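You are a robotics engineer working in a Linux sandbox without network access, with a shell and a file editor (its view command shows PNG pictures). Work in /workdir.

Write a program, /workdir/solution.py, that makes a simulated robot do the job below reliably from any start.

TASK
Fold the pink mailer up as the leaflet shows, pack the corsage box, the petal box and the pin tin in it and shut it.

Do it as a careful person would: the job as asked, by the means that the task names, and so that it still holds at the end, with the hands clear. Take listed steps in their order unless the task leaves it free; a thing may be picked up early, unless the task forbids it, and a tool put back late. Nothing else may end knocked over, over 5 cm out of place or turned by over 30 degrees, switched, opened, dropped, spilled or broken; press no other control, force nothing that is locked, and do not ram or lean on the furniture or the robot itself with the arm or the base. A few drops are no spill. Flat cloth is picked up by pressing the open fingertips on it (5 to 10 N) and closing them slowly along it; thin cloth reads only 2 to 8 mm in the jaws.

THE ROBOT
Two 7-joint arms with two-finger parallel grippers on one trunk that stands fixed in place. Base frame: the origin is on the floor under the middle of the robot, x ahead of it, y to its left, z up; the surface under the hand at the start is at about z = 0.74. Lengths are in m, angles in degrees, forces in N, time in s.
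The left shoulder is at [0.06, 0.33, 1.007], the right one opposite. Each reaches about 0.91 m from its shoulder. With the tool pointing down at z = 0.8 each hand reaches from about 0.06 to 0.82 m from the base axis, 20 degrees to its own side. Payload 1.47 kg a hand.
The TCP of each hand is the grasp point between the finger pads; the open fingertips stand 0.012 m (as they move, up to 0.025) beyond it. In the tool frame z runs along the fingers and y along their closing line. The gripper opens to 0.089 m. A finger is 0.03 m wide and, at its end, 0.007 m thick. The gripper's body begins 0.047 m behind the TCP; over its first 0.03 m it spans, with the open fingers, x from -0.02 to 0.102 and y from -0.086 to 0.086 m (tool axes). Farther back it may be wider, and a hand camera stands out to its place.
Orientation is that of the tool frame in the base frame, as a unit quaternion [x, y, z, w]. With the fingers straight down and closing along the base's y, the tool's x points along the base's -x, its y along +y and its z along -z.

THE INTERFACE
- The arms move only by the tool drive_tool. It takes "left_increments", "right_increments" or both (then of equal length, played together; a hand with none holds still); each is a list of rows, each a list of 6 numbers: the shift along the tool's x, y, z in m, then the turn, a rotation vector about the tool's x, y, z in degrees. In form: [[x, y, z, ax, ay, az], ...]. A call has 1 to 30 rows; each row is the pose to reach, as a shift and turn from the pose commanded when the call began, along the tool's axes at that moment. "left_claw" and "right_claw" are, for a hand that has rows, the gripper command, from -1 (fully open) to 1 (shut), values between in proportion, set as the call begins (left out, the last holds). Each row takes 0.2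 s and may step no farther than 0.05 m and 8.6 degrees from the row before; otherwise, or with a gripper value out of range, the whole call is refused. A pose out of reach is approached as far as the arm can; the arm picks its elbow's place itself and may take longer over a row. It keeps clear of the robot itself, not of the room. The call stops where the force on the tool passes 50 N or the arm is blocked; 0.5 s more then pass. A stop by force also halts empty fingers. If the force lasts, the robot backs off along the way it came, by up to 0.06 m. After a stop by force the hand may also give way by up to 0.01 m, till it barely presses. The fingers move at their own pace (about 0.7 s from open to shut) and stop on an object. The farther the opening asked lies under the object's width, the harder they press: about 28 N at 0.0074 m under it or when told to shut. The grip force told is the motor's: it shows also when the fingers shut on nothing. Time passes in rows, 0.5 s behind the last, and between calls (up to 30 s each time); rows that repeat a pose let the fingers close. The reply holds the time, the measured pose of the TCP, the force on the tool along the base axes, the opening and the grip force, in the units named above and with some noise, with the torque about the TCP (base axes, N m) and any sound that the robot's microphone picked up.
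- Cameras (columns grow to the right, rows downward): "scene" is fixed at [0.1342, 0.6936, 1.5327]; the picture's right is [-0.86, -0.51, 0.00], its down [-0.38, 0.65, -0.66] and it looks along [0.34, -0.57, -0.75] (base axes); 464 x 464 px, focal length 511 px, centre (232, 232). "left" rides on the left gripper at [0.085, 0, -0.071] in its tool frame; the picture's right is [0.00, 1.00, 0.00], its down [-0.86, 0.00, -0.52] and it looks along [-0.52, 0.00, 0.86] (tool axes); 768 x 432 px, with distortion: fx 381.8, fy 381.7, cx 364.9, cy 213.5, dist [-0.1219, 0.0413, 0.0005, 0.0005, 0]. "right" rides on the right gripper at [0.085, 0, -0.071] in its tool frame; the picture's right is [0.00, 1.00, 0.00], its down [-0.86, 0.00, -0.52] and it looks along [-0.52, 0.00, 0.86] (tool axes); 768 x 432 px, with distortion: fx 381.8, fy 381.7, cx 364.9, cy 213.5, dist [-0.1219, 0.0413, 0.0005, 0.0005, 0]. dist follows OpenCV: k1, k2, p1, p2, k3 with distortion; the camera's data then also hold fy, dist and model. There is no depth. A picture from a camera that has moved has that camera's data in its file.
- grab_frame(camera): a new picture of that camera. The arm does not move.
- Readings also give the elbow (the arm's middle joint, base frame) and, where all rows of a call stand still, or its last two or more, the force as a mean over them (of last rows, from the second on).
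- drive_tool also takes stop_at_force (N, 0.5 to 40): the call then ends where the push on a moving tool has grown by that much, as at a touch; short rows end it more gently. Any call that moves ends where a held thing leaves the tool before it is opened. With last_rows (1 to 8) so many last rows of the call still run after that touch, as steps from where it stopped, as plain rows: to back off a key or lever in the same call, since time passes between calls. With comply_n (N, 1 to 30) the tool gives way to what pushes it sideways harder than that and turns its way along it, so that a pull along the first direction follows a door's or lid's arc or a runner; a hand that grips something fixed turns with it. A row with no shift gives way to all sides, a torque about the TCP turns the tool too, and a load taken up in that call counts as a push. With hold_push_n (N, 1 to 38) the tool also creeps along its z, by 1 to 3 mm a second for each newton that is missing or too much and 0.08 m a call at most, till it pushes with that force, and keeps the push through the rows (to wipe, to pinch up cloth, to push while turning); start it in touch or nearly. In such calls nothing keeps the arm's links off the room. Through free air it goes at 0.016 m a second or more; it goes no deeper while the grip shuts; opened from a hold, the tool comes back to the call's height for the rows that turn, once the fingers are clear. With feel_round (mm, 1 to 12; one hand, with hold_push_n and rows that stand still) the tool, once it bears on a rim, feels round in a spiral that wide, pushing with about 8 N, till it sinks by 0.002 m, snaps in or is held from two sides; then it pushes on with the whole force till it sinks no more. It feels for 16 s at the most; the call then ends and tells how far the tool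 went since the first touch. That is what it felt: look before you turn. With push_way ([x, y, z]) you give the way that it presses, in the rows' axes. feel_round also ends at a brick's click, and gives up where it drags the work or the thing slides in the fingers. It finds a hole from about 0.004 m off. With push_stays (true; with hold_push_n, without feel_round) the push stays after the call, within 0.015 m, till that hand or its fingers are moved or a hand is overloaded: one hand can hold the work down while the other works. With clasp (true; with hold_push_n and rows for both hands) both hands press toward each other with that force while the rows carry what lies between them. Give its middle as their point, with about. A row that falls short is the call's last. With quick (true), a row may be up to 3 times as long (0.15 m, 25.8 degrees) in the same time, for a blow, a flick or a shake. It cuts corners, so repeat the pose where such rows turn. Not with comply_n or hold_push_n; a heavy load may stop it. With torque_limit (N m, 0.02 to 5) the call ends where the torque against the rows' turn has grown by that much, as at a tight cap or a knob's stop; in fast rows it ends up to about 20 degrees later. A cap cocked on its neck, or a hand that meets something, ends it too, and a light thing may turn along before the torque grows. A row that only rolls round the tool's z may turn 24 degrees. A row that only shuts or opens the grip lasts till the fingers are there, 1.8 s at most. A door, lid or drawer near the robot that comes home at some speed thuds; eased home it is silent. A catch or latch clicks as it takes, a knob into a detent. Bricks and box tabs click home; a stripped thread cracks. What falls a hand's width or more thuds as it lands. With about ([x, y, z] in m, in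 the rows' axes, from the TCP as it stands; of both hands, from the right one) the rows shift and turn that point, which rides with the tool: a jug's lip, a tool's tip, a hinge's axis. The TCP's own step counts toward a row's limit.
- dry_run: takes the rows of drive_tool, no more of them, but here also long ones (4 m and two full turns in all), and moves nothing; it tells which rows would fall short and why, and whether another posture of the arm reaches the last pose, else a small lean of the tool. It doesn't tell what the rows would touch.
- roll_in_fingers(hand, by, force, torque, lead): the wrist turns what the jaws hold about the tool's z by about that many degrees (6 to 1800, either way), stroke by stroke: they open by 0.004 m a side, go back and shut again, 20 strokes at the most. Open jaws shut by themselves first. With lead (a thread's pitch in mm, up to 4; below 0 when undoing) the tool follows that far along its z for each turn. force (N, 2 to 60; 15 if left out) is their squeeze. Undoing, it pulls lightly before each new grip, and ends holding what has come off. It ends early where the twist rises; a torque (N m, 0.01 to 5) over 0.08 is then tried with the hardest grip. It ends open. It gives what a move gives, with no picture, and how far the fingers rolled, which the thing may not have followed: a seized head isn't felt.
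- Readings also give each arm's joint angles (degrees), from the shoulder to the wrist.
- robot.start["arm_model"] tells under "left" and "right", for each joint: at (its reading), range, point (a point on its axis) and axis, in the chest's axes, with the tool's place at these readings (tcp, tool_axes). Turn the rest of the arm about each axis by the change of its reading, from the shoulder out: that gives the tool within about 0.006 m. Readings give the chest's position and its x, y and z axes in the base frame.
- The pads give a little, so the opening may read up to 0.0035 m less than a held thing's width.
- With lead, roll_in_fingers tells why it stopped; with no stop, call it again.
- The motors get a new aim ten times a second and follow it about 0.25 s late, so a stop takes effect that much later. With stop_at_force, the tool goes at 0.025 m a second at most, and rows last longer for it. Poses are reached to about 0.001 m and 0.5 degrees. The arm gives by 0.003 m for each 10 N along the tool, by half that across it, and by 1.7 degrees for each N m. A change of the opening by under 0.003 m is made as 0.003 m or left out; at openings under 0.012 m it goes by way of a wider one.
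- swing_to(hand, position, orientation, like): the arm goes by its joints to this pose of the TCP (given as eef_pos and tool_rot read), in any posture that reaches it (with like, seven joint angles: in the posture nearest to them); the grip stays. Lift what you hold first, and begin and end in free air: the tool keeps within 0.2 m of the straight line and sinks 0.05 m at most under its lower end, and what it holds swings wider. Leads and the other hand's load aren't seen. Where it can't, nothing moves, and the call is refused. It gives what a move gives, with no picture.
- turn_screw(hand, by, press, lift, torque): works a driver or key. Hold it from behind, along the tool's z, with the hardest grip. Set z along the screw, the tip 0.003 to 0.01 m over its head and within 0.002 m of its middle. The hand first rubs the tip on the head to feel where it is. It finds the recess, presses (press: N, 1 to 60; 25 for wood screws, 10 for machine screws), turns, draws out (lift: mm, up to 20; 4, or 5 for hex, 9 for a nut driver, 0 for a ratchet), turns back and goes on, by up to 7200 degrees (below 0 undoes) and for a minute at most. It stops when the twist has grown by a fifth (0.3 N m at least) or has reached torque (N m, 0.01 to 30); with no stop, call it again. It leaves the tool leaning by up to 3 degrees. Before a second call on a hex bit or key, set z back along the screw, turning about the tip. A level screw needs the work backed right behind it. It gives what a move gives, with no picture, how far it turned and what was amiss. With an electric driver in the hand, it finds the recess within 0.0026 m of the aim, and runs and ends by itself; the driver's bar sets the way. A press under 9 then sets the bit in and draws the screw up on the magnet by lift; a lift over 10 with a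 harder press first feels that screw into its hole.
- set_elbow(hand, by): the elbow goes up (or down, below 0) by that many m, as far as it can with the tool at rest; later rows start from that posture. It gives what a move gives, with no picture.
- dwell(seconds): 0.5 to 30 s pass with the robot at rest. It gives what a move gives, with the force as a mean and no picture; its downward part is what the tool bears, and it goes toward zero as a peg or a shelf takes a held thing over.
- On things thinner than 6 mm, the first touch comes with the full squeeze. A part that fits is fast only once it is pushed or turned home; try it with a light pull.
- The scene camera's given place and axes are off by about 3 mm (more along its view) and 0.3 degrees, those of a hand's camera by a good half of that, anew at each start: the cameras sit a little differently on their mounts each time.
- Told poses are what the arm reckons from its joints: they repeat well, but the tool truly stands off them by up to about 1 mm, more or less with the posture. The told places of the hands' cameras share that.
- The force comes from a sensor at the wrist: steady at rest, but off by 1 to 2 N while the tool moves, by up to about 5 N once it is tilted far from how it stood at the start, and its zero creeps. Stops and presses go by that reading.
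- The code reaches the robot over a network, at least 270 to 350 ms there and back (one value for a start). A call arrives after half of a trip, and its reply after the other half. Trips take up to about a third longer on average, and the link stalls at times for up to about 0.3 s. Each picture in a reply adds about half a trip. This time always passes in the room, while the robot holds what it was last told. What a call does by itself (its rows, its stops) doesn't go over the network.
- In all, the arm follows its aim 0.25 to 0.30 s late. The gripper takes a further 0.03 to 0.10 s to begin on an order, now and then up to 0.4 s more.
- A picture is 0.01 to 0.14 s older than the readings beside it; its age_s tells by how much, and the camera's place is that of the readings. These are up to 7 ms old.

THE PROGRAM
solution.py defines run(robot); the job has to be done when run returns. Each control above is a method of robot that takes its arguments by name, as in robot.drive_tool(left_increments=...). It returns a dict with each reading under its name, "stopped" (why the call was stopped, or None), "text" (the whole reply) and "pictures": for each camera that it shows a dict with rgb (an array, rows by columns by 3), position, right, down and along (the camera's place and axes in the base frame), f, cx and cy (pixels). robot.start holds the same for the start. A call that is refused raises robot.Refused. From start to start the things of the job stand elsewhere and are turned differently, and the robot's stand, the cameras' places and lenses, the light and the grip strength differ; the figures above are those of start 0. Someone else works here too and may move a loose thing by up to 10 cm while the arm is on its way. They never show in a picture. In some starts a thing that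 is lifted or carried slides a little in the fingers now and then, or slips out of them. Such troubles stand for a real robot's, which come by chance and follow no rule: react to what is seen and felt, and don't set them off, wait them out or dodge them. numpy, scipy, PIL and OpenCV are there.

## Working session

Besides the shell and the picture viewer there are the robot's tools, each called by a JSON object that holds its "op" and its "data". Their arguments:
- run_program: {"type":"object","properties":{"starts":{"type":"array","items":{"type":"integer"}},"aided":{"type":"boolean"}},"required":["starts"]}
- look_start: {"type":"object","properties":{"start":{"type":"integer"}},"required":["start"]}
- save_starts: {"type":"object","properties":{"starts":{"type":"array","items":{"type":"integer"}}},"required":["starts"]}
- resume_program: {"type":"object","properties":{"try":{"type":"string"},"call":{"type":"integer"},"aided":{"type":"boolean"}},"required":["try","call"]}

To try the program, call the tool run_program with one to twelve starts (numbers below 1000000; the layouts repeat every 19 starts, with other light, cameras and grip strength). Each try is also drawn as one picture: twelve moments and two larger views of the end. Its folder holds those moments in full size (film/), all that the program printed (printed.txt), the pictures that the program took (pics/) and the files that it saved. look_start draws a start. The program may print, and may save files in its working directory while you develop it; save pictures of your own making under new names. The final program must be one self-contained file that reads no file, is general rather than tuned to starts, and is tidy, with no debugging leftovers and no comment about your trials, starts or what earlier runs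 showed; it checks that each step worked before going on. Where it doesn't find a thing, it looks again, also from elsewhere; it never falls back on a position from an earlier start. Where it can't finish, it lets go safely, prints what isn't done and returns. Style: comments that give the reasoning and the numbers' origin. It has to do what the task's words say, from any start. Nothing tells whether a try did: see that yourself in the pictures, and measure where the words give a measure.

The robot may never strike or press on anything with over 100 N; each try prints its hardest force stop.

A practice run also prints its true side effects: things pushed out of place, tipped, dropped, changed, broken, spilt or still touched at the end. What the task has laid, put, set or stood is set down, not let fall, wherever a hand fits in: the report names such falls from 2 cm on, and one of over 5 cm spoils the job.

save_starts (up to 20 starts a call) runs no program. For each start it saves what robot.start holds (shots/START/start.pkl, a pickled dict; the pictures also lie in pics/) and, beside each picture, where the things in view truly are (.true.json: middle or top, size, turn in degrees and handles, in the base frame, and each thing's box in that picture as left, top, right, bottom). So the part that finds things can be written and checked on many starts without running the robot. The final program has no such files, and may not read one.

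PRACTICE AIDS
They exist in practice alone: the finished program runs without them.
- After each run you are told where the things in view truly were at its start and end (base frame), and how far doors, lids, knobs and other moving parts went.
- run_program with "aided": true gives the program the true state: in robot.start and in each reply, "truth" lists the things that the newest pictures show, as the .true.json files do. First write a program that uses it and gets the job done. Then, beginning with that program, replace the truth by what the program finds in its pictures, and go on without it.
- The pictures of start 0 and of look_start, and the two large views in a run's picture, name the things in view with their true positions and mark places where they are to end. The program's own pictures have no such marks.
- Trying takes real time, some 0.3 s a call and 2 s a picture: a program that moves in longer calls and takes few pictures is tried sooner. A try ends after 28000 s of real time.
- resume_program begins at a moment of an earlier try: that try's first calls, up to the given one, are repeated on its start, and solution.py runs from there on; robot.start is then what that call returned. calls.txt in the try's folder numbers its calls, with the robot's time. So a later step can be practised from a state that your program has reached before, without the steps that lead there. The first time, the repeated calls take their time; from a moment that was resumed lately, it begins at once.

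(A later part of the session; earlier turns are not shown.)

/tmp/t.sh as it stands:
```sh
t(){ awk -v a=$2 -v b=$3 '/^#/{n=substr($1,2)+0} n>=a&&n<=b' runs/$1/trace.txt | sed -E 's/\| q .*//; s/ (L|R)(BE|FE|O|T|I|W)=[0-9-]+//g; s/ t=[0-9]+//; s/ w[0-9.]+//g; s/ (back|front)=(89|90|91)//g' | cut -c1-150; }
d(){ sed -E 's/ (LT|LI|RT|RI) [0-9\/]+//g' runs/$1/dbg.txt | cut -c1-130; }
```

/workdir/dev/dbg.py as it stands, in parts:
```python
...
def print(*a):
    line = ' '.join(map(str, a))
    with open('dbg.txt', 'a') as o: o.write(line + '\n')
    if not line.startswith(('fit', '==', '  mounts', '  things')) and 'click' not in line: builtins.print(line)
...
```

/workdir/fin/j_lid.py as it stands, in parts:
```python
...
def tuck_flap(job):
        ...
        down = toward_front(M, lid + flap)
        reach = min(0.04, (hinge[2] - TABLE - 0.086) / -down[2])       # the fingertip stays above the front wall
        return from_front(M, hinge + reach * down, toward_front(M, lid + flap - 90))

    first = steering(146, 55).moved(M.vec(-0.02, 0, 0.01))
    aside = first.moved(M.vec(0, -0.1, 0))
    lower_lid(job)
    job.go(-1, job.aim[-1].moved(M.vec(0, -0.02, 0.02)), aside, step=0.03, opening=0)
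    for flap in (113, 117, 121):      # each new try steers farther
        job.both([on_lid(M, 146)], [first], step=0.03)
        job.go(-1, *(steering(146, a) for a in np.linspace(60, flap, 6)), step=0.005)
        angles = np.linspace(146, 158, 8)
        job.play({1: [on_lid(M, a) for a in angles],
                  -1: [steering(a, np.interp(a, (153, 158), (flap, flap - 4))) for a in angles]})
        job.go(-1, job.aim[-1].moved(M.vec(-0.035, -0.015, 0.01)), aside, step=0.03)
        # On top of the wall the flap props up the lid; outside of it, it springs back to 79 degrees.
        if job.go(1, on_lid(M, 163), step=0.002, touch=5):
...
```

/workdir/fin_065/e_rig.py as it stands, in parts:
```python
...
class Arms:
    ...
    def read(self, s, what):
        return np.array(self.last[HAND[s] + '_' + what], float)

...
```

```bash
cd /workdir && . /tmp/t.sh; t 072_start102 316 352; d 072_start102 | head -14
```

```text
#316 lower_lid:1720 | l [-18, 231, 331] F[0, 2, 0] | r [-38, -115, 78] F[0, -2, 9] | lid=-12 flap=79 
#317 lower_lid:1722 | l [166, -31, 133] F[0, 2, -1] | r [-38, -115, 78] F[0, -2, 9] | lid=-12 flap=79 
#318 lower_lid:1724 | l [35, -28, 92] F[1, 2, 1] | r [-38, -115, 78] F[0, -2, 9] | lid=66 flap=78 
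#319 lower_lid:1726 | l [42, -29, 97] F[0, 1, 0] | r [-38, -115, 78] F[0, -2, 10] | lid=54 flap=78 
#320 tuck_flap:1743 | l [43, -30, 97] F[0, 2, 0] | r [-109, -135, 154] F[0, 0, 0] | lid=53 flap=78 
#321 tuck_flap:1745 | l [44, -30, 97] F[0, 2, 0] | r [-108, -34, 152] F[1, 0, 0] | lid=53 flap=78 
#322 tuck_flap:1746 | l [44, -29, 97] F[0, 2, -1] | r [-78, -34, 119] F[0, 0, 1] | lid=54 flap=94 
#323 tuck_flap:1748 | l [36, -30, 93] F[2, 1, 1] | r [-80, -35, 105] F[0, 0, 1] | lid=66 flap=92 
#324 tuck_flap:1750 | l [36, -29, 93] F[0, 2, 1] | r [-108, -133, 154] F[0, 0, 0] | lid=66 flap=78 
#325 tuck_flap:1752 | l [35, -29, 90] F[0, 3, 1] | r [-107, -133, 153] F[0, 0, 0] | lid=71 flap=78 
#328 tuck_flap:1745 | l [48, -28, 97] F[0, 1, 0] | r [-104, -35, 153] F[0, 0, 0] | lid=52 flap=78 
#329 tuck_flap:1746 | l [42, -31, 97] F[0, 1, -2] | r [-76, -34, 114] F[0, -1, 1] | lid=55 flap=100 
#330 tuck_flap:1748 | l [36, -31, 97] F[4, 0, 10] | r [-78, -34, 103] F[-1, 0, 0] | lid=62 flap=99 
#331 tuck_flap:1750 | l [36, -31, 97] F[3, 1, 9] | r [-114, -133, 153] F[1, 0, 0] | front=88 lid=62 flap=97 
#332 tuck_flap:1752 | l [37, -30, 98] F[0, 1, 0] | r [-109, -134, 153] F[0, 0, 0] | lid=63 flap=79 
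#333 tuck_flap:1745 | l [45, -28, 97] F[0, 1, 0] | r [-107, -34, 153] F[1, 0, 1] | lid=53 flap=78 
#334 tuck_flap:1746 | l [42, -29, 97] F[0, 1, -1] | r [-74, -33, 112] F[0, -1, 1] | lid=55 flap=102 
#335 tuck_flap:1748 | l [36, -30, 97] F[4, 0, 11] | r [-76, -33, 102] F[1, 0, 1] | front=88 lid=62 flap=102 
#336 tuck_flap:1750 | l [36, -30, 97] F[3, 0, 11] | r [-115, -131, 153] F[0, -1, 0] | front=88 lid=62 flap=102 
#337 tuck_flap:1752 | l [38, -29, 98] F[0, 2, 1] | r [-113, -130, 153] F[1, 0, 0] | lid=62 flap=79 
#338 tuck_flap:1745 | l [45, -27, 97] F[0, 1, 0] | r [-107, -32, 152] F[0, 0, 1] | lid=54 flap=78 
#339 tuck_flap:1746 | l [42, -28, 97] F[1, 1, -1] | r [-68, -32, 108] F[-1, 0, 2] | lid=56 flap=111 
#340 tuck_flap:1748 | l [34, -29, 93] F[3, 2, 2] | r [-74, -33, 100] F[-2, 0, -1] | lid=66 flap=105 
#341 tuck_flap:1750 | l [35, -28, 92] F[0, 1, 0] | r [-113, -131, 153] F[0, 0, 0] | lid=67 flap=104 
#342 tuck_flap:1752 | l [33, -28, 90] F[1, 2, 1] | r [-112, -131, 153] F[0, 0, 0] | lid=72 flap=102 
#345 shut_lid:1771 | l [24, -28, 81] F[-1, 2, 6] | r [-111, -132, 153] F[1, 0, 1] | lid=91 flap=89 
#346 shut_lid:1773 | l [25, -29, 80] F[-3, 1, 15] | r [-102, -47, 65] F[0, 0, 0] | lid=91 flap=88 
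#347 shut_lid:1774 | l [23, -28, 81] F[0, 2, 2] | r [-85, -47, 67] F[0, 0, 1] | lid=92 flap=88 
#348 shut_lid:1775 | l [23, -28, 81] F[0, 3, 2] | r [-111, -67, 86] F[0, 0, 0] | lid=92 flap=88 
#349 shut_lid:1776 | l [25, -28, 92] F[0, 2, 0] | r [-111, -66, 86] F[0, 0, 0] | lid=92 flap=88 
#350 shut_lid:1780 | l [7, 198, 124] F[0, 1, 1] | r [-29, -241, 210] F[1, -1, 0] | lid=92 flap=88 
#351 swing:820 | l [7, 198, 124] F[0, 1, 0] | r [-29, -241, 210] F[1, 0, 0] | lid=92 flap=88 
== shut_lid #313 t=0
== tuck_flap #313 t=0
fit #327 q=0.74 n=158 err 0.3 -2.1 -0.6 flap 73/78 LW 81/91 RW 107/103
fit #344 q=0.87 n=214 err -1.6 -2.3 0.4 flap 111/102 LW 81/91 RW 107/103
fit #353 q=0.98 n=504 err -2.0 -2.4 -0.7 lid 90/92 flap 89/88 LW 81/91 RW 107/103
done
```

```bash
cd /workdir && sed -i 's/for flap in (113, 117, 121)/for flap in (114, 117, 120)/' fin/j_lid.py; awk '/^#/{n=substr($1,2)+0} n>=44&&n<=70' runs/066_start105/trace.txt | sed -E 's/ t=[0-9]+//; s/\| l [^|]*\|/|/; s/q \[[^]]*\]/q/' | cut -c1-150; grep -n "^==\|^fit\|mounts" runs/066_start105/dbg.txt | sed -n 1,24p | cut -c1-140; python mont.py 0.55 3 $(ls runs/066_start105/film/*.png | sed -n 3,5p) $(ls runs/066_start105/pics/*.png | awk -F/ '{split($NF,a,"_"); if (a[1]+0>=58 && a[1]+0<=90) print}' | head -6)
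```

```text
#44 lift_front:1174 | r [-121, -65, 45] F[-8, -2, -2] w30.8 | front=22 | q [62, 24, 16, 130, -100, 47, 66] ey-178
#45 lift_front:1176 | r [-127, -63, 39] F[-3, 0, 5] w5.6 | front=27 | q [63, 25, 16, 130, -101, 50, 68] ey-172
#46 pinch:804 | r [-127, -63, 39] F[-3, 0, 5] w5.6 | front=27 | q [63, 25, 16, 130, -101, 50, 68] ey-172
#47 clear:1003 | r [-127, -64, 38] F[-4, -2, -2] w18.3 | front=20 | q [63, 25, 16, 130, -101, 49, 68] ey-172
#48 clear:1007 | r [-160, -78, 236] F[-3, -1, 0] w18.1 | front=12 | q [62, -7, 21, 135, -66, 47, 33] ey-311
#49 clear:1003 | r [-162, -79, 236] F[-3, -1, 0] w18.1 | front=12 | q [62, -7, 21, 136, -66, 47, 33] ey-311
#50 clear:1007 | r [-162, -79, 236] F[-2, -1, 0] w18.1 | front=12 | q [62, -7, 21, 136, -66, 47, 33] ey-311
#54 swing:818 | r [-165, -77, 330] F[-2, -1, 0] w18.1 | front=12 | q [11, -38, 63, 133, -17, 36, -8] ey-314 SWING_TO
#55 swing:818 | r [-165, -77, 330] F[-2, -1, 0] w18.1 | front=12 | q [11, -38, 63, 133, -17, 36, -8] ey-314 SWING_TO
#56 swing_over:846 | r [-166, -77, 240] F[-3, -1, 0] w18.1 | front=12 | q [2, -40, 76, 141, -20, 24, 3] ey-284
#57 relocate:942 | r [-99, -138, 239] F[-2, -2, 0] w18.1 | front=12 | q [31, -24, 29, 156, -13, 2, -20] ey-347
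#58 relocate:942 | r [-99, -138, 240] F[-2, -1, 0] w18.1 | front=12 | q [43, -21, 12, 153, -43, 4, 3] ey-361 SET_ELBOW
   >> right hand out of reach, approached as far as the arm can: row 1
#59 relocate:942 | r [-55, -180, 239] F[-1, -1, 0] w18.1 | front=12 | q [86, -28, -42, 158, -20, 2, -32] ey-434
#60 relocate:942 | r [-55, -180, 239] F[-1, -2, 0] w18.1 | front=12 | q [81, -26, -32, 158, 4, 1, -51] ey-423 SET_ELBOW
   >> right hand out of reach, approached as far as the arm can: row 1
#61 relocate:942 | r [-20, -199, 239] F[-1, -2, 1] w18.1 | front=12 | q [99, -36, -59, 153, 8, 8, -65] ey-472
   >> the right forearm leant on something, up to 45 N
   >> hardest press of base, trunk or arm so far: 42 N
   >> stopped in row 2 (right hand): the arm was blocked (forearm on something outside); the commanded pose is now the measured one
#62 clear:1003 | r [-20, -199, 239] F[-1, -2, 1] w30.0 | front=12 | q [99, -36, -59, 153, 8, 8, -65] ey-472
#63 clear:1007 | r [-20, -199, 239] F[-1, -2, 1] w30.0 | front=12 | q [74, -22, -31, 149, 58, 19, -102] ey-405 SET_ELBOW
   >> right hand out of reach, approached as far as the arm can: row 1
#64 clear:1007 | r [-24, -218, 256] F[-1, -2, 1] w30.0 | front=12 | q [68, -27, -28, 151, 51, 22, -95] ey-425
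#65 clear:1007 | r [-23, -217, 256] F[-1, -2, 1] w30.0 | front=12 | q [56, -25, -17, 150, 59, 26, -101] ey-402 SET_ELBOW
   >> right hand out of reach, approached as far as the arm can: row 1
#66 clear:1007 | r [-28, -237, 272] F[-1, -1, 0] w30.0 | front=12 | q [52, -30, -16, 151, 53, 30, -96] ey-418
#67 clear:1007 | r [-28, -237, 292] F[-1, -2, 1] w30.0 | front=12 | q [50, -31, -14, 150, 49, 32, -92] ey-421
#68 clear:1003 | r [-28, -237, 292] F[-1, -1, 0] w30.0 | front=12 | q [50, -31, -14, 150, 49, 32, -92] ey-421
#69 clear:1007 | r [-28, -237, 292] F[-1, -1, 0] w30.0 | front=12 | q [50, -31, -14, 150, 49, 32, -92] ey-421
1:== survey #0 t=0
2:fit #8 q=0.70 n=254 err 1.7 0.9 0.0
3:== calibrate #8 t=13
4:fit #11 q=0.76 n=271 err 1.7 0.9 0.1
5:fit #18 q=0.68 n=242 err -0.1 1.3 0.0
6:fit #24 q=0.74 n=260 err 1.7 1.1 0.2
7:fit #30 q=0.75 n=274 err 2.2 1.1 0.9
8:  mounts [-0.  -1.4 -2.3 -0.1  0.   0. ] [ 1.9  2.4 -2.1 -0.2 -0.1 -0. ] edge [0.2604 0.2   ] -0.1 err [0.0008, 0.0006, 0.3681]
9:== lift_front #38 t=65
18:fit #78 q=0.94 n=600 err -1.1 -1.0 -0.2 front 0/12
19:== lift_front #78 t=139
20:fit #93 q=0.96 n=533 err 0.7 0.2 -0.2 front 49/47 back 0/4
21:== crease_front(np.float64(0.0215),) #93 t=180
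22:fit #109 q=0.97 n=596 err 0.5 0.7 -0.7 front 94/93
23:== fold_back(np.float64(0.073),) #109 t=216
24:fit #113 q=0.98 n=586 err 0.6 0.3 -0.5
25:fit #142 q=0.96 n=370 err 1.0 1.0 0.4 back 86/86 lid -8/-8
26:fit #145 q=0.96 n=324 err 1.1 1.2 0.4
27:== fold_ears(1,) #152 t=295
28:fit #155 q=0.96 n=350 err 1.3 1.5 0.2
29:fit #175 q=0.97 n=185 err 2.2 1.4 0.3 LFE 82/84 LBE 83/85
30:== fold_ears(-1,) #175 t=343
31:fit #181 q=0.95 n=353 err 2.1 -0.1 -0.2
32:fit #198 q=0.93 n=165 err 3.8 0.3 -1.5 RFE 82/88 RBE 80/82
```

View /tmp/a.png

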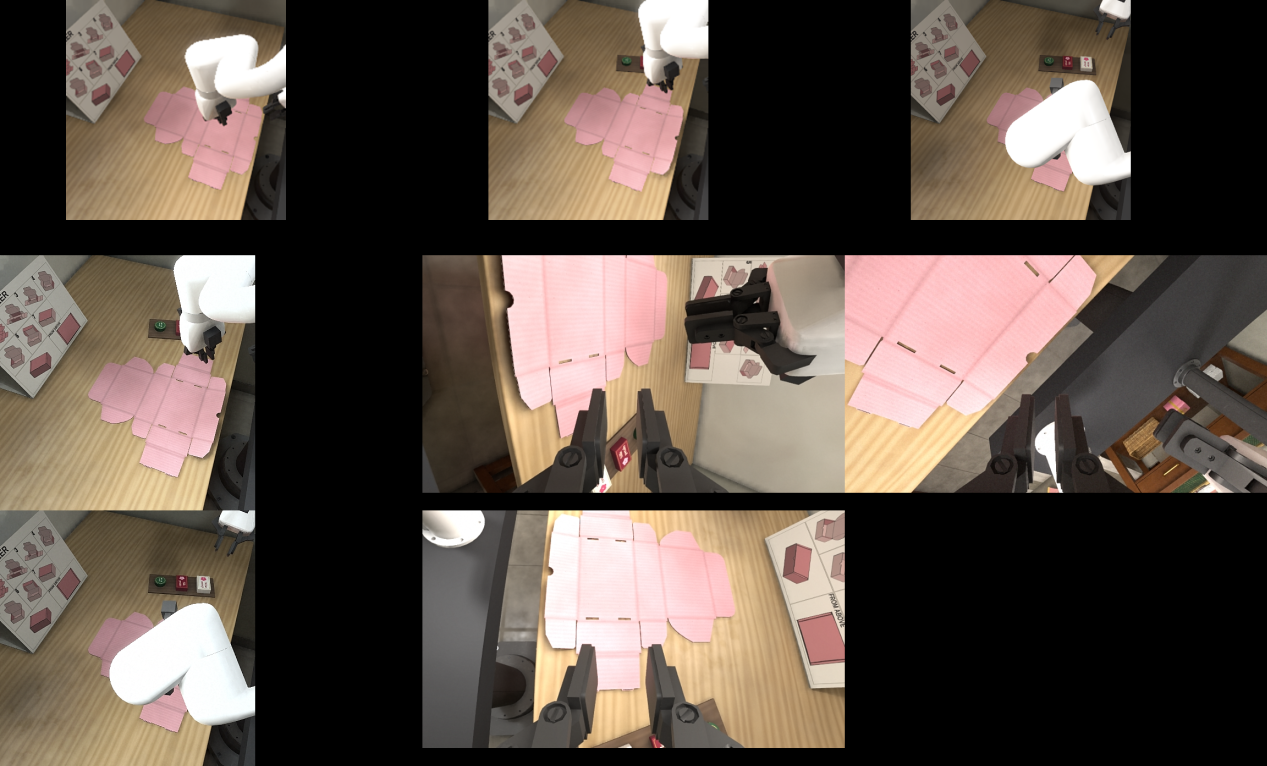

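```bash
cd /workdir && for r in runs/059_* runs/062_* runs/063_* runs/064_* runs/066_*; do [ -f $r/trace.txt ] || continue; python - $r <<'E'
import sys,re
L=[l for l in open(sys.argv[1]+'/trace.txt') if l.startswith('#')]
i=next((k for k,l in enumerate(L) if ' pinch:' in l),None)
if i:
    f=lambda l:'%s f%s w%s'%(re.search(r'r \[(.*?)\]',l)[1].replace(' ',''),(re.search(r'front=(-?\d+)',l) or [0,0])[1],re.findall(r'w([\d.]+)',l)[1])
    ey=min(L,key=lambda l:int(re.search(r'ey(-?\d+)',l)[1]))
    print(sys.argv[1][5:].replace('start',''),'lF',re.search(r'F\[(.*?)\]',L[i-3])[1].replace(' ',''),'rx',re.search(r'r \[(.*?)\]',L[i-3])[1].replace(' ',''),'|',f(L[i-2]),'|',f(L[i]).split(' ',1)[1],'| ey',re.search(r'ey(-?\d+)',ey)[1],ey.split()[2].split(':')[0])
E
done; for r in 065_start105 065_start104 065_start103; do awk '{printf "%s", ($4=="grab_frame"?"p":($4=="swing_to"?"S":"."))}' runs/$r/calls.txt | sed -E 's/\.{3,}/<&>/g' | python -c "
import sys,re; print(re.sub(r'<(\.+)>',lambda m:' %d '%len(m[1]),sys.stdin.read()))"; done
```

```text
059_1 lF 4,1,8 rx -122,-66,22 | -97,-58,46 f37 w30.7 | f39 w3.2 | ey -369 lift_front
059_2 lF 5,0,9 rx -123,-62,23 | -97,-55,46 f0 w30.8 | f0 w3.2 | ey -290 travel
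059_4 lF 4,0,6 rx -121,-63,21 | -97,-57,45 f35 w30.7 | f39 w3.1 | ey -376 relocate
059_5 lF 4,1,7 rx -122,-66,22 | -114,-64,45 f26 w30.8 | f33 w4.8 | ey -347 pack
059_6 lF 4,0,10 rx -122,-90,21 | -110,-82,44 f28 w30.7 | f36 w4.1 | ey -273 fold_lid_parts
059_8 lF 3,0,6 rx -122,-94,22 | -103,-83,46 f34 w30.7 | f38 w3.1 | ey -268 fold_lid_parts
062_10 lF 5,0,8 rx -122,-66,22 | -101,-58,46 f34 w30.8 | f38 w3.2 | ey -281 lift_front
062_23 lF 5,0,7 rx -123,-67,22 | -119,-64,45 f24 w30.7 | f32 w4.8 | ey -283 travel
062_9 lF 4,0,7 rx -121,-69,22 | -96,-61,45 f37 w30.8 | f39 w3.2 | ey -280 lift_front
063_11 lF 4,1,8 rx -122,-61,21 | -97,-53,45 f36 w31.2 | f39 w3.2 | ey -354 pack
063_12 lF 4,1,7 rx -123,-69,22 | -99,-59,45 f36 w31.2 | f38 w2.7 | ey -372 lift_front
063_14 lF 5,0,8 rx -120,-84,22 | -111,-82,44 f26 w31.2 | f36 w4.0 | ey -408 relocate
063_42 lF 3,0,8 rx -122,-72,22 | -97,-61,45 f36 w30.8 | f40 w3.2 | ey -280 fold_lid_parts
064_15 lF 4,0,8 rx -122,-89,22 | -98,-80,45 f36 w30.7 | f39 w3.3 | ey -276 fold_lid_parts
064_16 lF 4,0,7 rx -123,-68,23 | -101,-58,46 f36 w30.8 | f39 w3.2 | ey -374 lift_front
064_18 lF 4,1,8 rx -122,-63,22 | -98,-54,45 f36 w30.7 | f39 w3.3 | ey -373 lift_front
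064_26 lF 4,0,9 rx -120,-67,22 | -105,-60,46 f31 w31.1 | f37 w3.9 | ey -373 lift_front
064_33 lF 4,1,9 rx -122,-90,23 | -98,-82,46 f36 w30.8 | f39 w3.2 | ey -276 fold_lid_parts
064_57 lF 4,0,7 rx -122,-64,21 | -111,-61,44 f28 w30.7 | f35 w4.0 | ey -372 lift_front
066_102 lF 4,2,8 rx -122,-68,22 | -98,-60,46 f35 w30.8 | f39 w3.2 | ey -311 pack
066_105 lF 4,1,8 rx -123,-65,22 | -121,-65,45 f22 w30.8 | f27 w5.6 | ey -472 relocate
SSppp.pp.pp 5 pp 4 pp 4 pppp.pp.pp.S 10 SppS 12 Spp.Spp 23 S 3 pp.pp 8 pp 15 SS.pp 3 Spp 14 Spp 6 Spp 3 Spp 9 Spp 4 Spp 15 S.pp 3 Spp 18 Spp 4 S.p 5 p 5 ppS.p 5 p 5 ppS.p 5 p 5 pp.SSpp 30 Spp..Spp 7 Spp.pp 22 Spp 6 pp 10 Spp
SSppp.pp.pp 5 pp 4 pppp.pp.pp.S 10 SppS 12 Spp.Spp 23 S 3 pp.pp 8 pp 15 SS.pp 3 Spp 14 Spp 6 Spp 3 Spp 9 Spp 4 Spp 13 Spp 3 Spp 17 Spp 4 S.p 5 p 5 ppS.p 5 p 5 ppS.p 5 p 5 pp.SSpp 30 Spp 6 pp 10 Spp
SSppp.pp.pp 5 pp 4 pppp.pp.pp.S 10 SppS 12 SSpp.Spp 8 pp 23 S 3 pp.pp 8 pp 15 SS.pp 3 pp 8 Spp 14 Spp 6 Spp 3 Spp 9 Spp 4 Spp 14 S.pp 3 Spp 16 Spp 4 S.p 5 p 5 ppS.p 5 p 5 ppS.p 5 p 5 pp.SSpp 30 Spp 6 pp 10 Spp
```

```bash
cd /workdir; wc -l fin/*.py; grep -n "def pinch" -A32 fin/e_rig.py; grep -n "def rows_clear_of_wall" -A40 fin/e_rig.py
```

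```text
  112 fin/a_geom.py
   94 fin/b_model.py
  235 fin/c_see.py
  155 fin/d_find.py
  262 fin/e_rig.py
  172 fin/f_job.py
  196 fin/g_flat.py
  222 fin/h_walls.py
  135 fin/i_pack.py
  200 fin/j_lid.py
   74 fin/k_run.py
 1857 total
208:    def pinch(self, s, what):
209-        """Shuts on one layer of card, which reads 3 mm less the give of the pads."""
210-        if not 0.0012 < self.grip(s, 0) < 0.0055:
211-            raise Hitch('the fingers did not find the %s' % what)
212-
213-    def release(self, s, opening, *away, step=0.04):
214-        """Opens, gives the fingers 0.8 s, then leaves."""
215-        try:
216-            self.play({s: [self.aim[s]] * 4 + self.line(self.aim[s], away, step)}, {s: opening})
217-        except Slip:
218-            self.go(s, *away, step=step, opening=opening)
219-
220-    def swing(self, s, pose, centre=False, inward=INWARD):
221-        """Goes to a pose in free air by the joints, which also sets the posture:
222-        the one nearest to the present, or else to the middle of the joints' ranges."""
223-        like = self.linkage[s].posture(pose, inward[s], 0 if centre else self.read(s, 'joint angles'))
224-        self.call('swing_to', hand=HAND[s], position=pose.tcp.tolist(),
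225-                  orientation=Rot.from_matrix(pose.R).as_quat().tolist(), like=np.clip(like, -175, 175).tolist())
226-        self.aim[s] = pose
227-        self.sync(s)
228-        if self.last['stopped']:
229-            raise Hitch(self.last['stopped'])
230-
231-    def swings_straight(self, s, pose):
232-        """Whether a swing to this pose keeps the fingertips within 0.035 m of the straight way."""
233-        linkage, start = self.linkage[s], self.read(s, 'joint angles')
234-        end = linkage.posture(pose, INWARD[s], start)
235-        way = np.linspace(self.aim[s].about(TIP).p, pose.about(TIP).p, 30)
236-        tips = (tcp + R @ TIP for _, _, tcp, R in map(linkage.stand, np.linspace(start, end, 7)))
237-        return all(np.linalg.norm(way - tip, axis=1).min() < 0.035 for tip in tips)
238-
239-    def unwind(self, s):
240-        """From move to move the elbow wanders and the joints wind up, so the posture is set anew."""
139:    def rows_clear_of_wall(self, rows):
140-        """How many of these rows the right arm can play before its elbow nears the room's wall.
141-        If that is none, the elbow is first turned up, which brings it back over the shoulder."""
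142-        def count():
143-            limit = min(ELBOW_Y, self.read(-1, 'elbow')[1] - 0.005)
144-            elbows = self.linkage[-1].elbows(self.read(-1, 'joint angles'), rows)
145-            return next((i for i, elbow in enumerate(elbows) if elbow[1] < limit), len(rows))
146-
147-        if count() < min(3, len(rows)):
148-            self.call('set_elbow', hand='right', by=0.3)
149-            if self.last['stopped'] or 'out of reach' in self.last['text']:
150-                self.sync(-1)
151-        return max(count(), 2)
152-
153-    def play(self, paths, openings=None, touch=None, **options):
154-        """Plays each hand's rows together. Returns whether the touch asked for was felt."""
155-        n = max(map(len, paths.values()))
156-        paths, misses = {s: list(rows) + [rows[-1]] * (n - len(rows)) for s, rows in paths.items()}, 0
157-        while any(paths.values()):
158-            n = self.rows_clear_of_wall(paths[-1][:30]) if -1 in paths else 30
159-            arguments = {'stop_at_force': touch} if touch else dict(options)
160-            for s, rows in paths.items():
161-                c = self.aim[s]
162-                arguments[HAND[s] + '_increments'] = [
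163-                    np.r_[(b.tcp - c.tcp) @ c.R, Rot.from_matrix(c.R.T @ b.R).as_rotvec(degrees=True)].tolist()
164-                    for b in rows[:n]]
165-                if openings and s in openings:
166-                    arguments[HAND[s] + '_claw'] = float(np.clip(1 - 2 * openings[s] / 0.0889, -1, 1))
167-            self.call('drive_tool', **arguments)
168-            stop = self.last['stopped'] or ''
169-            short = re.search(r'out of reach.*?row (\d+).*', self.last['text'])
170-            row = re.search(r'row (\d+)', stop) or short
171-            n = int(row.group(1)) if row else n
172-            asked = {s: rows[:n][-1] for s, rows in paths.items()}
173-            self.aim.update(asked)
174-            paths = {s: rows[n:] for s, rows in paths.items()}
175-            if not stop and not short:
176-                continue
177-            for s in paths:
178-                self.sync(s)
179-            if 'as much as was asked' in stop:
```

```bash
cd /workdir; grep -n "def relocate" -A45 fin/f_job.py; grep -n "def lift_front" -A70 fin/g_flat.py; cat /tmp/ed.py /tmp/t.sh
```

```text
77:    def relocate(self):
78-        """Finds the mailer wherever it is and however its folds stand, from more than one place."""
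79-        sweeps = sweep(-60, 110, *(k for k in PANELS if k in self.state and k not in self.locked))
80-        for shift in ((0, 0, 0.03), (0.05, 0.03, 0.07), (-0.03, -0.03, 0.05)):
81-            views = [self.view(camera) for camera in self.mounts]
82-            self.state = search_mailer(views, self.state)
83-            M = Frame(self.state['x'], self.state['y'], 0)
84-            for s in HAND:
85-                self.unwind(s)
86-            self.both(*([watch_pose(M, s).moved(shift)] for s in HAND))
87-            if self.fit([self.view(HAND[s]) for s in HAND], sweeps=sweeps):
88-                return
89-        raise GiveUp('the mailer can no longer be made out')
90-
91-    def park(self, s):
92-        self.travel(s, watch_pose(self.box, s))
93-
94-    def hold(self, s, press=0.003, grasp=hold_pose):
95-        """Takes the front wall with this hand, pressing the box lightly onto the table, and parks the other.
96-        The pinch squares the box to the hand, so the frame returned is exact along x."""
97-        if self.holder != s:
98-            self.let_go()
99-            for _ in range(3):
100-                M = self.box
101-                self.play({s: self.line(self.aim[s], [hold_pose(M, s).up(0.13)]),
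102-                           -s: self.line(self.aim[-s], [watch_pose(M, -s)])}, {s: 0.04})
103-                if self.look().gap(M) < 0.025:
104-                    break
105-            P = grasp(self.box, s)
106-            self.go(s, P.up(0.05))
107-            self.go(s, P, step=0.012)
108-            self.pinch(s, 'front wall')
109-            self.holder = s
110-        self.go(s, grasp(self.box, s).up(-press))
111-        return self.box
112-
113-    def let_go(self):
114-        if self.holder:
115-            s, self.holder = self.holder, None
116-            P = self.aim[s].up(0.003)
117-            self.go(s, P)
118-            self.release(s, 0.03, P.up(0.11))
119-
120-    def choose_station(self, x, outline, turn=0):
121-        """Both arms work best with the mailer at y = 0.2. It goes farther left, turning by `turn` degrees a metre,
122-        where its outline would come within 0.085 m of a thing: the board reaches 0.071 m from those on it."""
120:def lift_front(job):
121-    """No finger gets under flat card on a table. So the left hand slides the front wall 13 mm over the
122-    table's edge, onto a waiting finger of the right, which scoops it up, pinches it and bends it upright."""
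123-    M = job.box
124-    if M.gap(at_edge(job, 0.008)) > 0.014:
125-        M = slide_blank(job, at_edge(job, 0.008))
126-    F = Frame(*job.edge.pt(0.125 - 0.013, job.edge.local(M.o)[1], 0)[:2], job.edge.psi)
127-    w = 0.03
128-    y = np.clip(0.14 - F.o[1], -0.085, -0.06)     # the wrist has to fit between the trunk and the left shoulder
129-
130-    def pinching(angle):
131-        return F.pose((-0.0615, y, 0.0535), 90, (0, -15)).turned(F.vec(0, 1, 0), angle - 90, F.pt(-0.0615, 0, CARD / 2))
132-
133-    def scooping(angle, tilt, depth):
134-        return pinching(tilt).put(F.pt(*on_front_wall(angle, 0.063, y)), (0, -w / 2, tip_z(w) - depth))
135-
136-    def pressing(z):
137-        return Pose(M.pt(0, -0.03, z), -45, (15, 10), TIP)
138-
139-    wait = scooping(0, 52, 0.008)
140-    job.both([pressing(0.16).moved((0, 0.12, 0))], [wait.moved((0.06, -0.12, 0.12)), wait.up(0.08)], openings={1: 0, -1: w})
141-    if job.read(-1, 'joint angles')[5] < 20:      # a straight wrist can't follow the fold; a higher elbow bends it
142-        job.swing(-1, wait.up(0.08), inward={-1: -3})
143-    job.both([pressing(0.06), pressing(0.008)], [wait.up(0.02)])
144-    job.go(-1, wait, step=0.004, touch=4)
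145-    job.go(1, pressing(-0.001), pressing(-0.001).moved(F.vec(-F.local(M.o)[0] / 0.6 - 0.008, 0, 0)), step=0.003)
146-    job.go(-1, *(scooping(*k) for k in ((8, 46, 0.009), (16, 40, 0.012), (28, 40, 0.022), (40, 40, 0.035))),
147-           step=0.004, turn=3)
148-    job.play({-1: job.line(job.aim[-1], [pinching(40)], 0.004) + [pinching(40)] * 3}, {-1: 0})
149-    job.pinch(-1, 'front wall')
150-    job.state.update(x=F.o[0], front=45)
151-    job.go(1, job.aim[1].up(0.02), watch_pose(F, 1))
152-    job.go(-1, *(pinching(a).up(0.008 * min(1, (a - 40) / 50)) for a in [*range(45, 106, 5), 90]))
153-
154-    x, y, _ = crease_station(job).o
155-    P, left = job.aim[-1].up(0.008), max(0, y - F.o[1])
156-    job.go(-1, P, P.moved((0, left, 0)), P.moved((x - F.o[0] - 0.02, left, 0)), step=0.015)
157-    job.release(-1, 0.04, job.aim[-1].up(0.1))
158-    job.state.update(x=x, y=F.o[1] + left)
159-    job.swing(-1, watch_pose(job.box, -1))
160-    job.look({'front': 50}, sweep(0, 90, 'front'))
161-
162-
163-def crease_front(job, deepest):
164-    """A fold keeps 0.69 of what it is bent beyond 30 degrees, so the wall must go to 160 to stay upright.
165-    The left hand pins the floor while a shut right finger bends the wall down to the height given."""
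166-    if job.box.o[0] < crease_station(job).o[0] - 0.02:
167-        slide_blank(job, job.station)
168-    M = job.box
169-    y = np.clip(WORK_Y - M.o[1], -0.04, 0)      # keeps the right wrist off the left shoulder
170-
171-    def pinning(z):
172-        return M.pose((0.04, y, z), -90, (20, 20), TIP)
173-
174-    def bending(angle):
175-        p = on_front_wall(angle, 0.05, y - 0.02) + V(0, 0, 0.004 * np.clip((angle - 100) / 40, 0, 1))
176-        return M.pose(p, 90, (-np.clip(170 - angle, 20, 35), -10), (0, 0.006, tip_z(0)))
177-
178-    first = bending(max(20, job.angle('front') - 20))
179-    above = M.pose((-0.12, y - 0.06, 0.17), 90, (-20, -10))
180-    job.swing(-1, above)
181-    job.both([pinning(0.1), pinning(0.012)], [first.moved(M.vec(-0.02, 0, z)) for z in (0.05, 0.01)] + [first],
182-             openings={1: 0, -1: 0})
183-    job.go(1, pinning(0.004), step=0.003)
184-    # From about 130 degrees on, the ears lever the floor up; so the pin keeps its force, not its place.
185-    job.play({1: [job.aim[1]] * 6}, hold_push_n=16, push_stays=True)
186-    job.go(-1, *(bending(a) for a in np.r_[max(20, job.angle('front') - 20):130:5, 130:161:3]))
187-    for angle in range(166, 192, 3):       # the arm gives, so the measured height decides
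188-        job.go(-1, bending(angle))
189-        if job.pose(-1).about(job.aim[-1].at).p[2] < TABLE + deepest or job.push(-1) > 32:
190-            break
def sub(p, a, b):
    p='/workdir/'+(p if '/' in p else [f for f in __import__('glob').glob('fin/'+p+'_*.py')][0])
    s=open(p).read(); assert s.count(a)>=1, (p,a); open(p,'w').write(s.replace(a,b))
t(){ awk -v a=$2 -v b=$3 '/^#/{n=substr($1,2)+0} n>=a&&n<=b' runs/$1/trace.txt | sed -E 's/\| q .*//; s/ (L|R)(BE|FE|O|T|I|W)=[0-9-]+//g; s/ t=[0-9]+//; s/ w[0-9.]+//g; s/ (back|front)=(89|90|91)//g' | cut -c1-150; }
d(){ sed -E 's/ (LT|LI|RT|RI) [0-9\/]+//g' runs/$1/dbg.txt | cut -c1-130; }
```

```bash
cd /workdir; sed -n 179,207p fin/e_rig.py; sed -n 239,262p fin/e_rig.py; grep -n "ELBOW_Y" fin/*.py; sed -n 1,76p fin/f_job.py; sed -n 135,172p fin/f_job.py
```

```text
            if 'as much as was asked' in stop:
                return True
            if stop:
                raise (Slip if 'left the tool' in stop else Hitch)(stop)
            # A row missed by a hair does no harm: go on from where the arm got to.
            misses += 1
            if misses > 3 or any(np.linalg.norm(self.aim[s].tcp - asked[s].tcp) > 0.012 for s in paths):
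                raise Hitch(short.group(0))
            paths = {s: [self.aim[s].toward(row, 0.5) for row in rows[:1]] + rows for s, rows in paths.items()}
        return False

    def go(self, s, *poses, step=0.04, turn=8.0, opening=None, touch=None):
        return self.play({s: self.line(self.aim[s], poses, step, turn)},
                         None if opening is None else {s: opening}, touch)

    def both(self, left, right, step=0.04, openings=None):
        self.play({1: self.line(self.aim[1], left, step), -1: self.line(self.aim[-1], right, step)}, openings)

    def grip(self, s, opening, pose=None):
        """Sets the opening and waits for it. Narrowing on a fold lets the card slide
        between the pads, which the robot takes for a loss; nothing is lost then."""
        for _ in range(3):
            try:
                self.play({s: self.line(self.aim[s], [pose]) + [pose] * 2 if pose else [self.aim[s]]}, {s: opening})
                break
            except Slip:
                continue
        return self.opening(s)

    def unwind(self, s):
        """From move to move the elbow wanders and the joints wind up, so the posture is set anew."""
        linkage, angles, P = self.linkage[s], self.read(s, 'joint angles'), self.aim[s]
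        if abs(linkage.inward(angles) - INWARD[s]) > 12 or abs(linkage.posture(P, INWARD[s], angles) - angles).max() > 60:
            (self.swing if self.swings_straight(s, P) else self.swing_over)(s, P)

    def swing_over(self, s, pose):
        """A swing may stray sideways but sinks 0.05 m at most, so it is safe from 0.33 m above the table."""
        def high(P):
            return P.up(max(0, TABLE + 0.33 - P.tcp[2]))

        (self.swing if self.swings_straight(s, high(self.aim[s])) else self.go)(s, high(self.aim[s]))
        self.swing(s, high(pose))
        self.go(s, pose)

    def travel(self, s, pose):
        """A move through free air. Along rows the elbow drifts outward as the hand rises, so a swing is better.
        Nor do rows serve a wrist that is straight or bent backward: it would run into its stop."""
        if self.swings_straight(s, pose):
            self.swing(s, pose)
        elif self.read(s, 'joint angles')[5] > 10:
            self.go(s, pose)
        else:
            self.swing_over(s, pose)
fin/e_rig.py:86:ELBOW_Y = -0.375   # the room's wall stands as near as y = -0.52, and the arm is 0.12 m thick on that side
fin/e_rig.py:143:            limit = min(ELBOW_Y, self.read(-1, 'elbow')[1] - 0.005)


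# ---------------------------------------------------------------- looking, holding, trying again

WORK_Y = 0.2


def watch_pose(M, s, lean=55):
    """Out of the way at the box's side, with the box in the hand's camera, and not too near the shoulder."""
    P = M.pose((-0.02, 0.24 * s, 0.21), -90 * s, (0, lean * s))
    return P.moved((max(0, 0.41 - P.p[0]), 0, 0))


def hold_pose(M, s):
    """Pinching the front wall from above, leaning out so that the other hand has room."""
    return M.pose((-0.0615, 0.056 * s, 0.052), -90 * s, (0, 35 * s))


class Job(Arms):
    """The arms together with what is known of the scene."""

    def __init__(self, robot):
        super().__init__(robot)
        self.mounts = {camera: np.zeros(6) for camera in robot.start['pictures']}
        self.woods, self.calibrated = {}, False
        self.state = {}       # the mailer: x, y, psi and the angles of the hinges worked so far
        self.things = {}      # where each thing to pack was last seen
        self.edge = None      # the table's front edge
        self.station = None   # where the mailer is to stand for the work in hand
        self.tabs = {1: 0, -1: 0}   # clicks heard from each side wall's two tabs
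        self.locked = set()   # the hinges that those tabs hold at 90 degrees
        self.holder = None    # the hand that has the front wall

    @property
    def box(self):
        return Frame(self.state['x'], self.state['y'], self.state['psi'])

    def angle(self, name):
        return self.state.get(name, 0)

    @property
    def lid_angle(self):
        """Against the table: 90 upright, 180 shut."""
        return self.angle('back') + self.angle('lid')

    def view(self, camera, reply=None):
        picture = (reply or self.robot.grab_frame(camera=camera))['pictures'][camera]
        blocks = [part for s in HAND for part in gripper_parts(self.pose(s), self.opening(s))]
        view = View(picture, self.mounts[camera], self.woods.get(camera), blocks)
        self.woods[camera] = view.wood_colour
        return view

    def fit(self, views, expect=None, sweeps=(), least=0.5):
        """Updates the mailer's state if the pictures pin it down to 3 mm and
        confirm the `least` share of its outline; tells whether they did."""
        guess = {**self.state, **(expect or {})}
        unsure = [*(expect or ()), *(k for changes in sweeps for k in changes[0])]
        spread = {**{k: 4 for k in guess if k not in self.locked}, **dict.fromkeys(unsure, 12), 'x': 0.02, 'y': 0.02, 'psi': 6}
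        state, errors, share, count = find_mailer(views, guess, spread, sweeps)
        if share < least or count < 50 or max(errors['x'], errors['y']) > 0.003:
            return False
        self.state = state
        return True

    def look(self, expect=None, sweeps=()):
        """Measures the mailer with both hands' cameras. `expect` gives what the last moves should
        have changed, `sweeps` what else may have come of them."""
        for s in HAND:
            if s != self.holder:
                self.unwind(s)
                self.sync(s)
        if not self.fit([self.view(HAND[s]) for s in HAND], expect, sweeps):
            self.state.update(expect or {})
            raise Hitch('the mailer is not seen as expected')
        return self.box

            corner = Frame(x0, y, psi) if y > y0 else Frame(x, y0, psi)
            self.go(s, hold_pose(corner, s), hold_pose(self.station, s), step=0.012, turn=3)
            self.state.update(x=x, y=y, psi=psi)
            self.let_go()

    def clear(self):
        """Lets go of everything and raises both hands out of the work. A lifted blank is set down first."""
        holder, self.holder = self.holder, None
        for s in sorted(HAND, key=lambda s: (s == holder, -self.aim[s].tcp[2])):
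            self.sync(s)
            if s == holder and self.aim[s].tcp[2] > TABLE + 0.07:
                self.go(s, self.aim[s].up(TABLE + 0.05 - self.aim[s].tcp[2]), step=0.015)
            self.grip(s, min(0.085, self.opening(s) + 0.012))
            # Along the fingers if that is free, else straight up, else away from the other arm.
            for out in (self.aim[s].back(0.05), self.aim[s].up(0.05), self.aim[s].moved((0.03, 0.04 * s, 0.03))):
                try:
                    self.go(s, out, out.up(max(0.02, TABLE + 0.24 - out.tcp[2])), step=0.015)
                    break
                except Hitch:
                    continue

    def achieve(self, what, done, action, *arguments, tries=4):
        """Repeats an action until `done` says so. After a hitch the hands are cleared and the mailer is found anew."""
        lost = False
        for left in range(tries, -1, -1):
            try:
                if lost:
                    self.clear()
                    self.relocate()
                lost = False
                if done():
                    return
                if left:
                    action(self, *arguments)
            except Hitch as hitch:
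                print('%s: %s; looking again' % (what, hitch))
                lost = True
        raise GiveUp(what + ' did not work')
```

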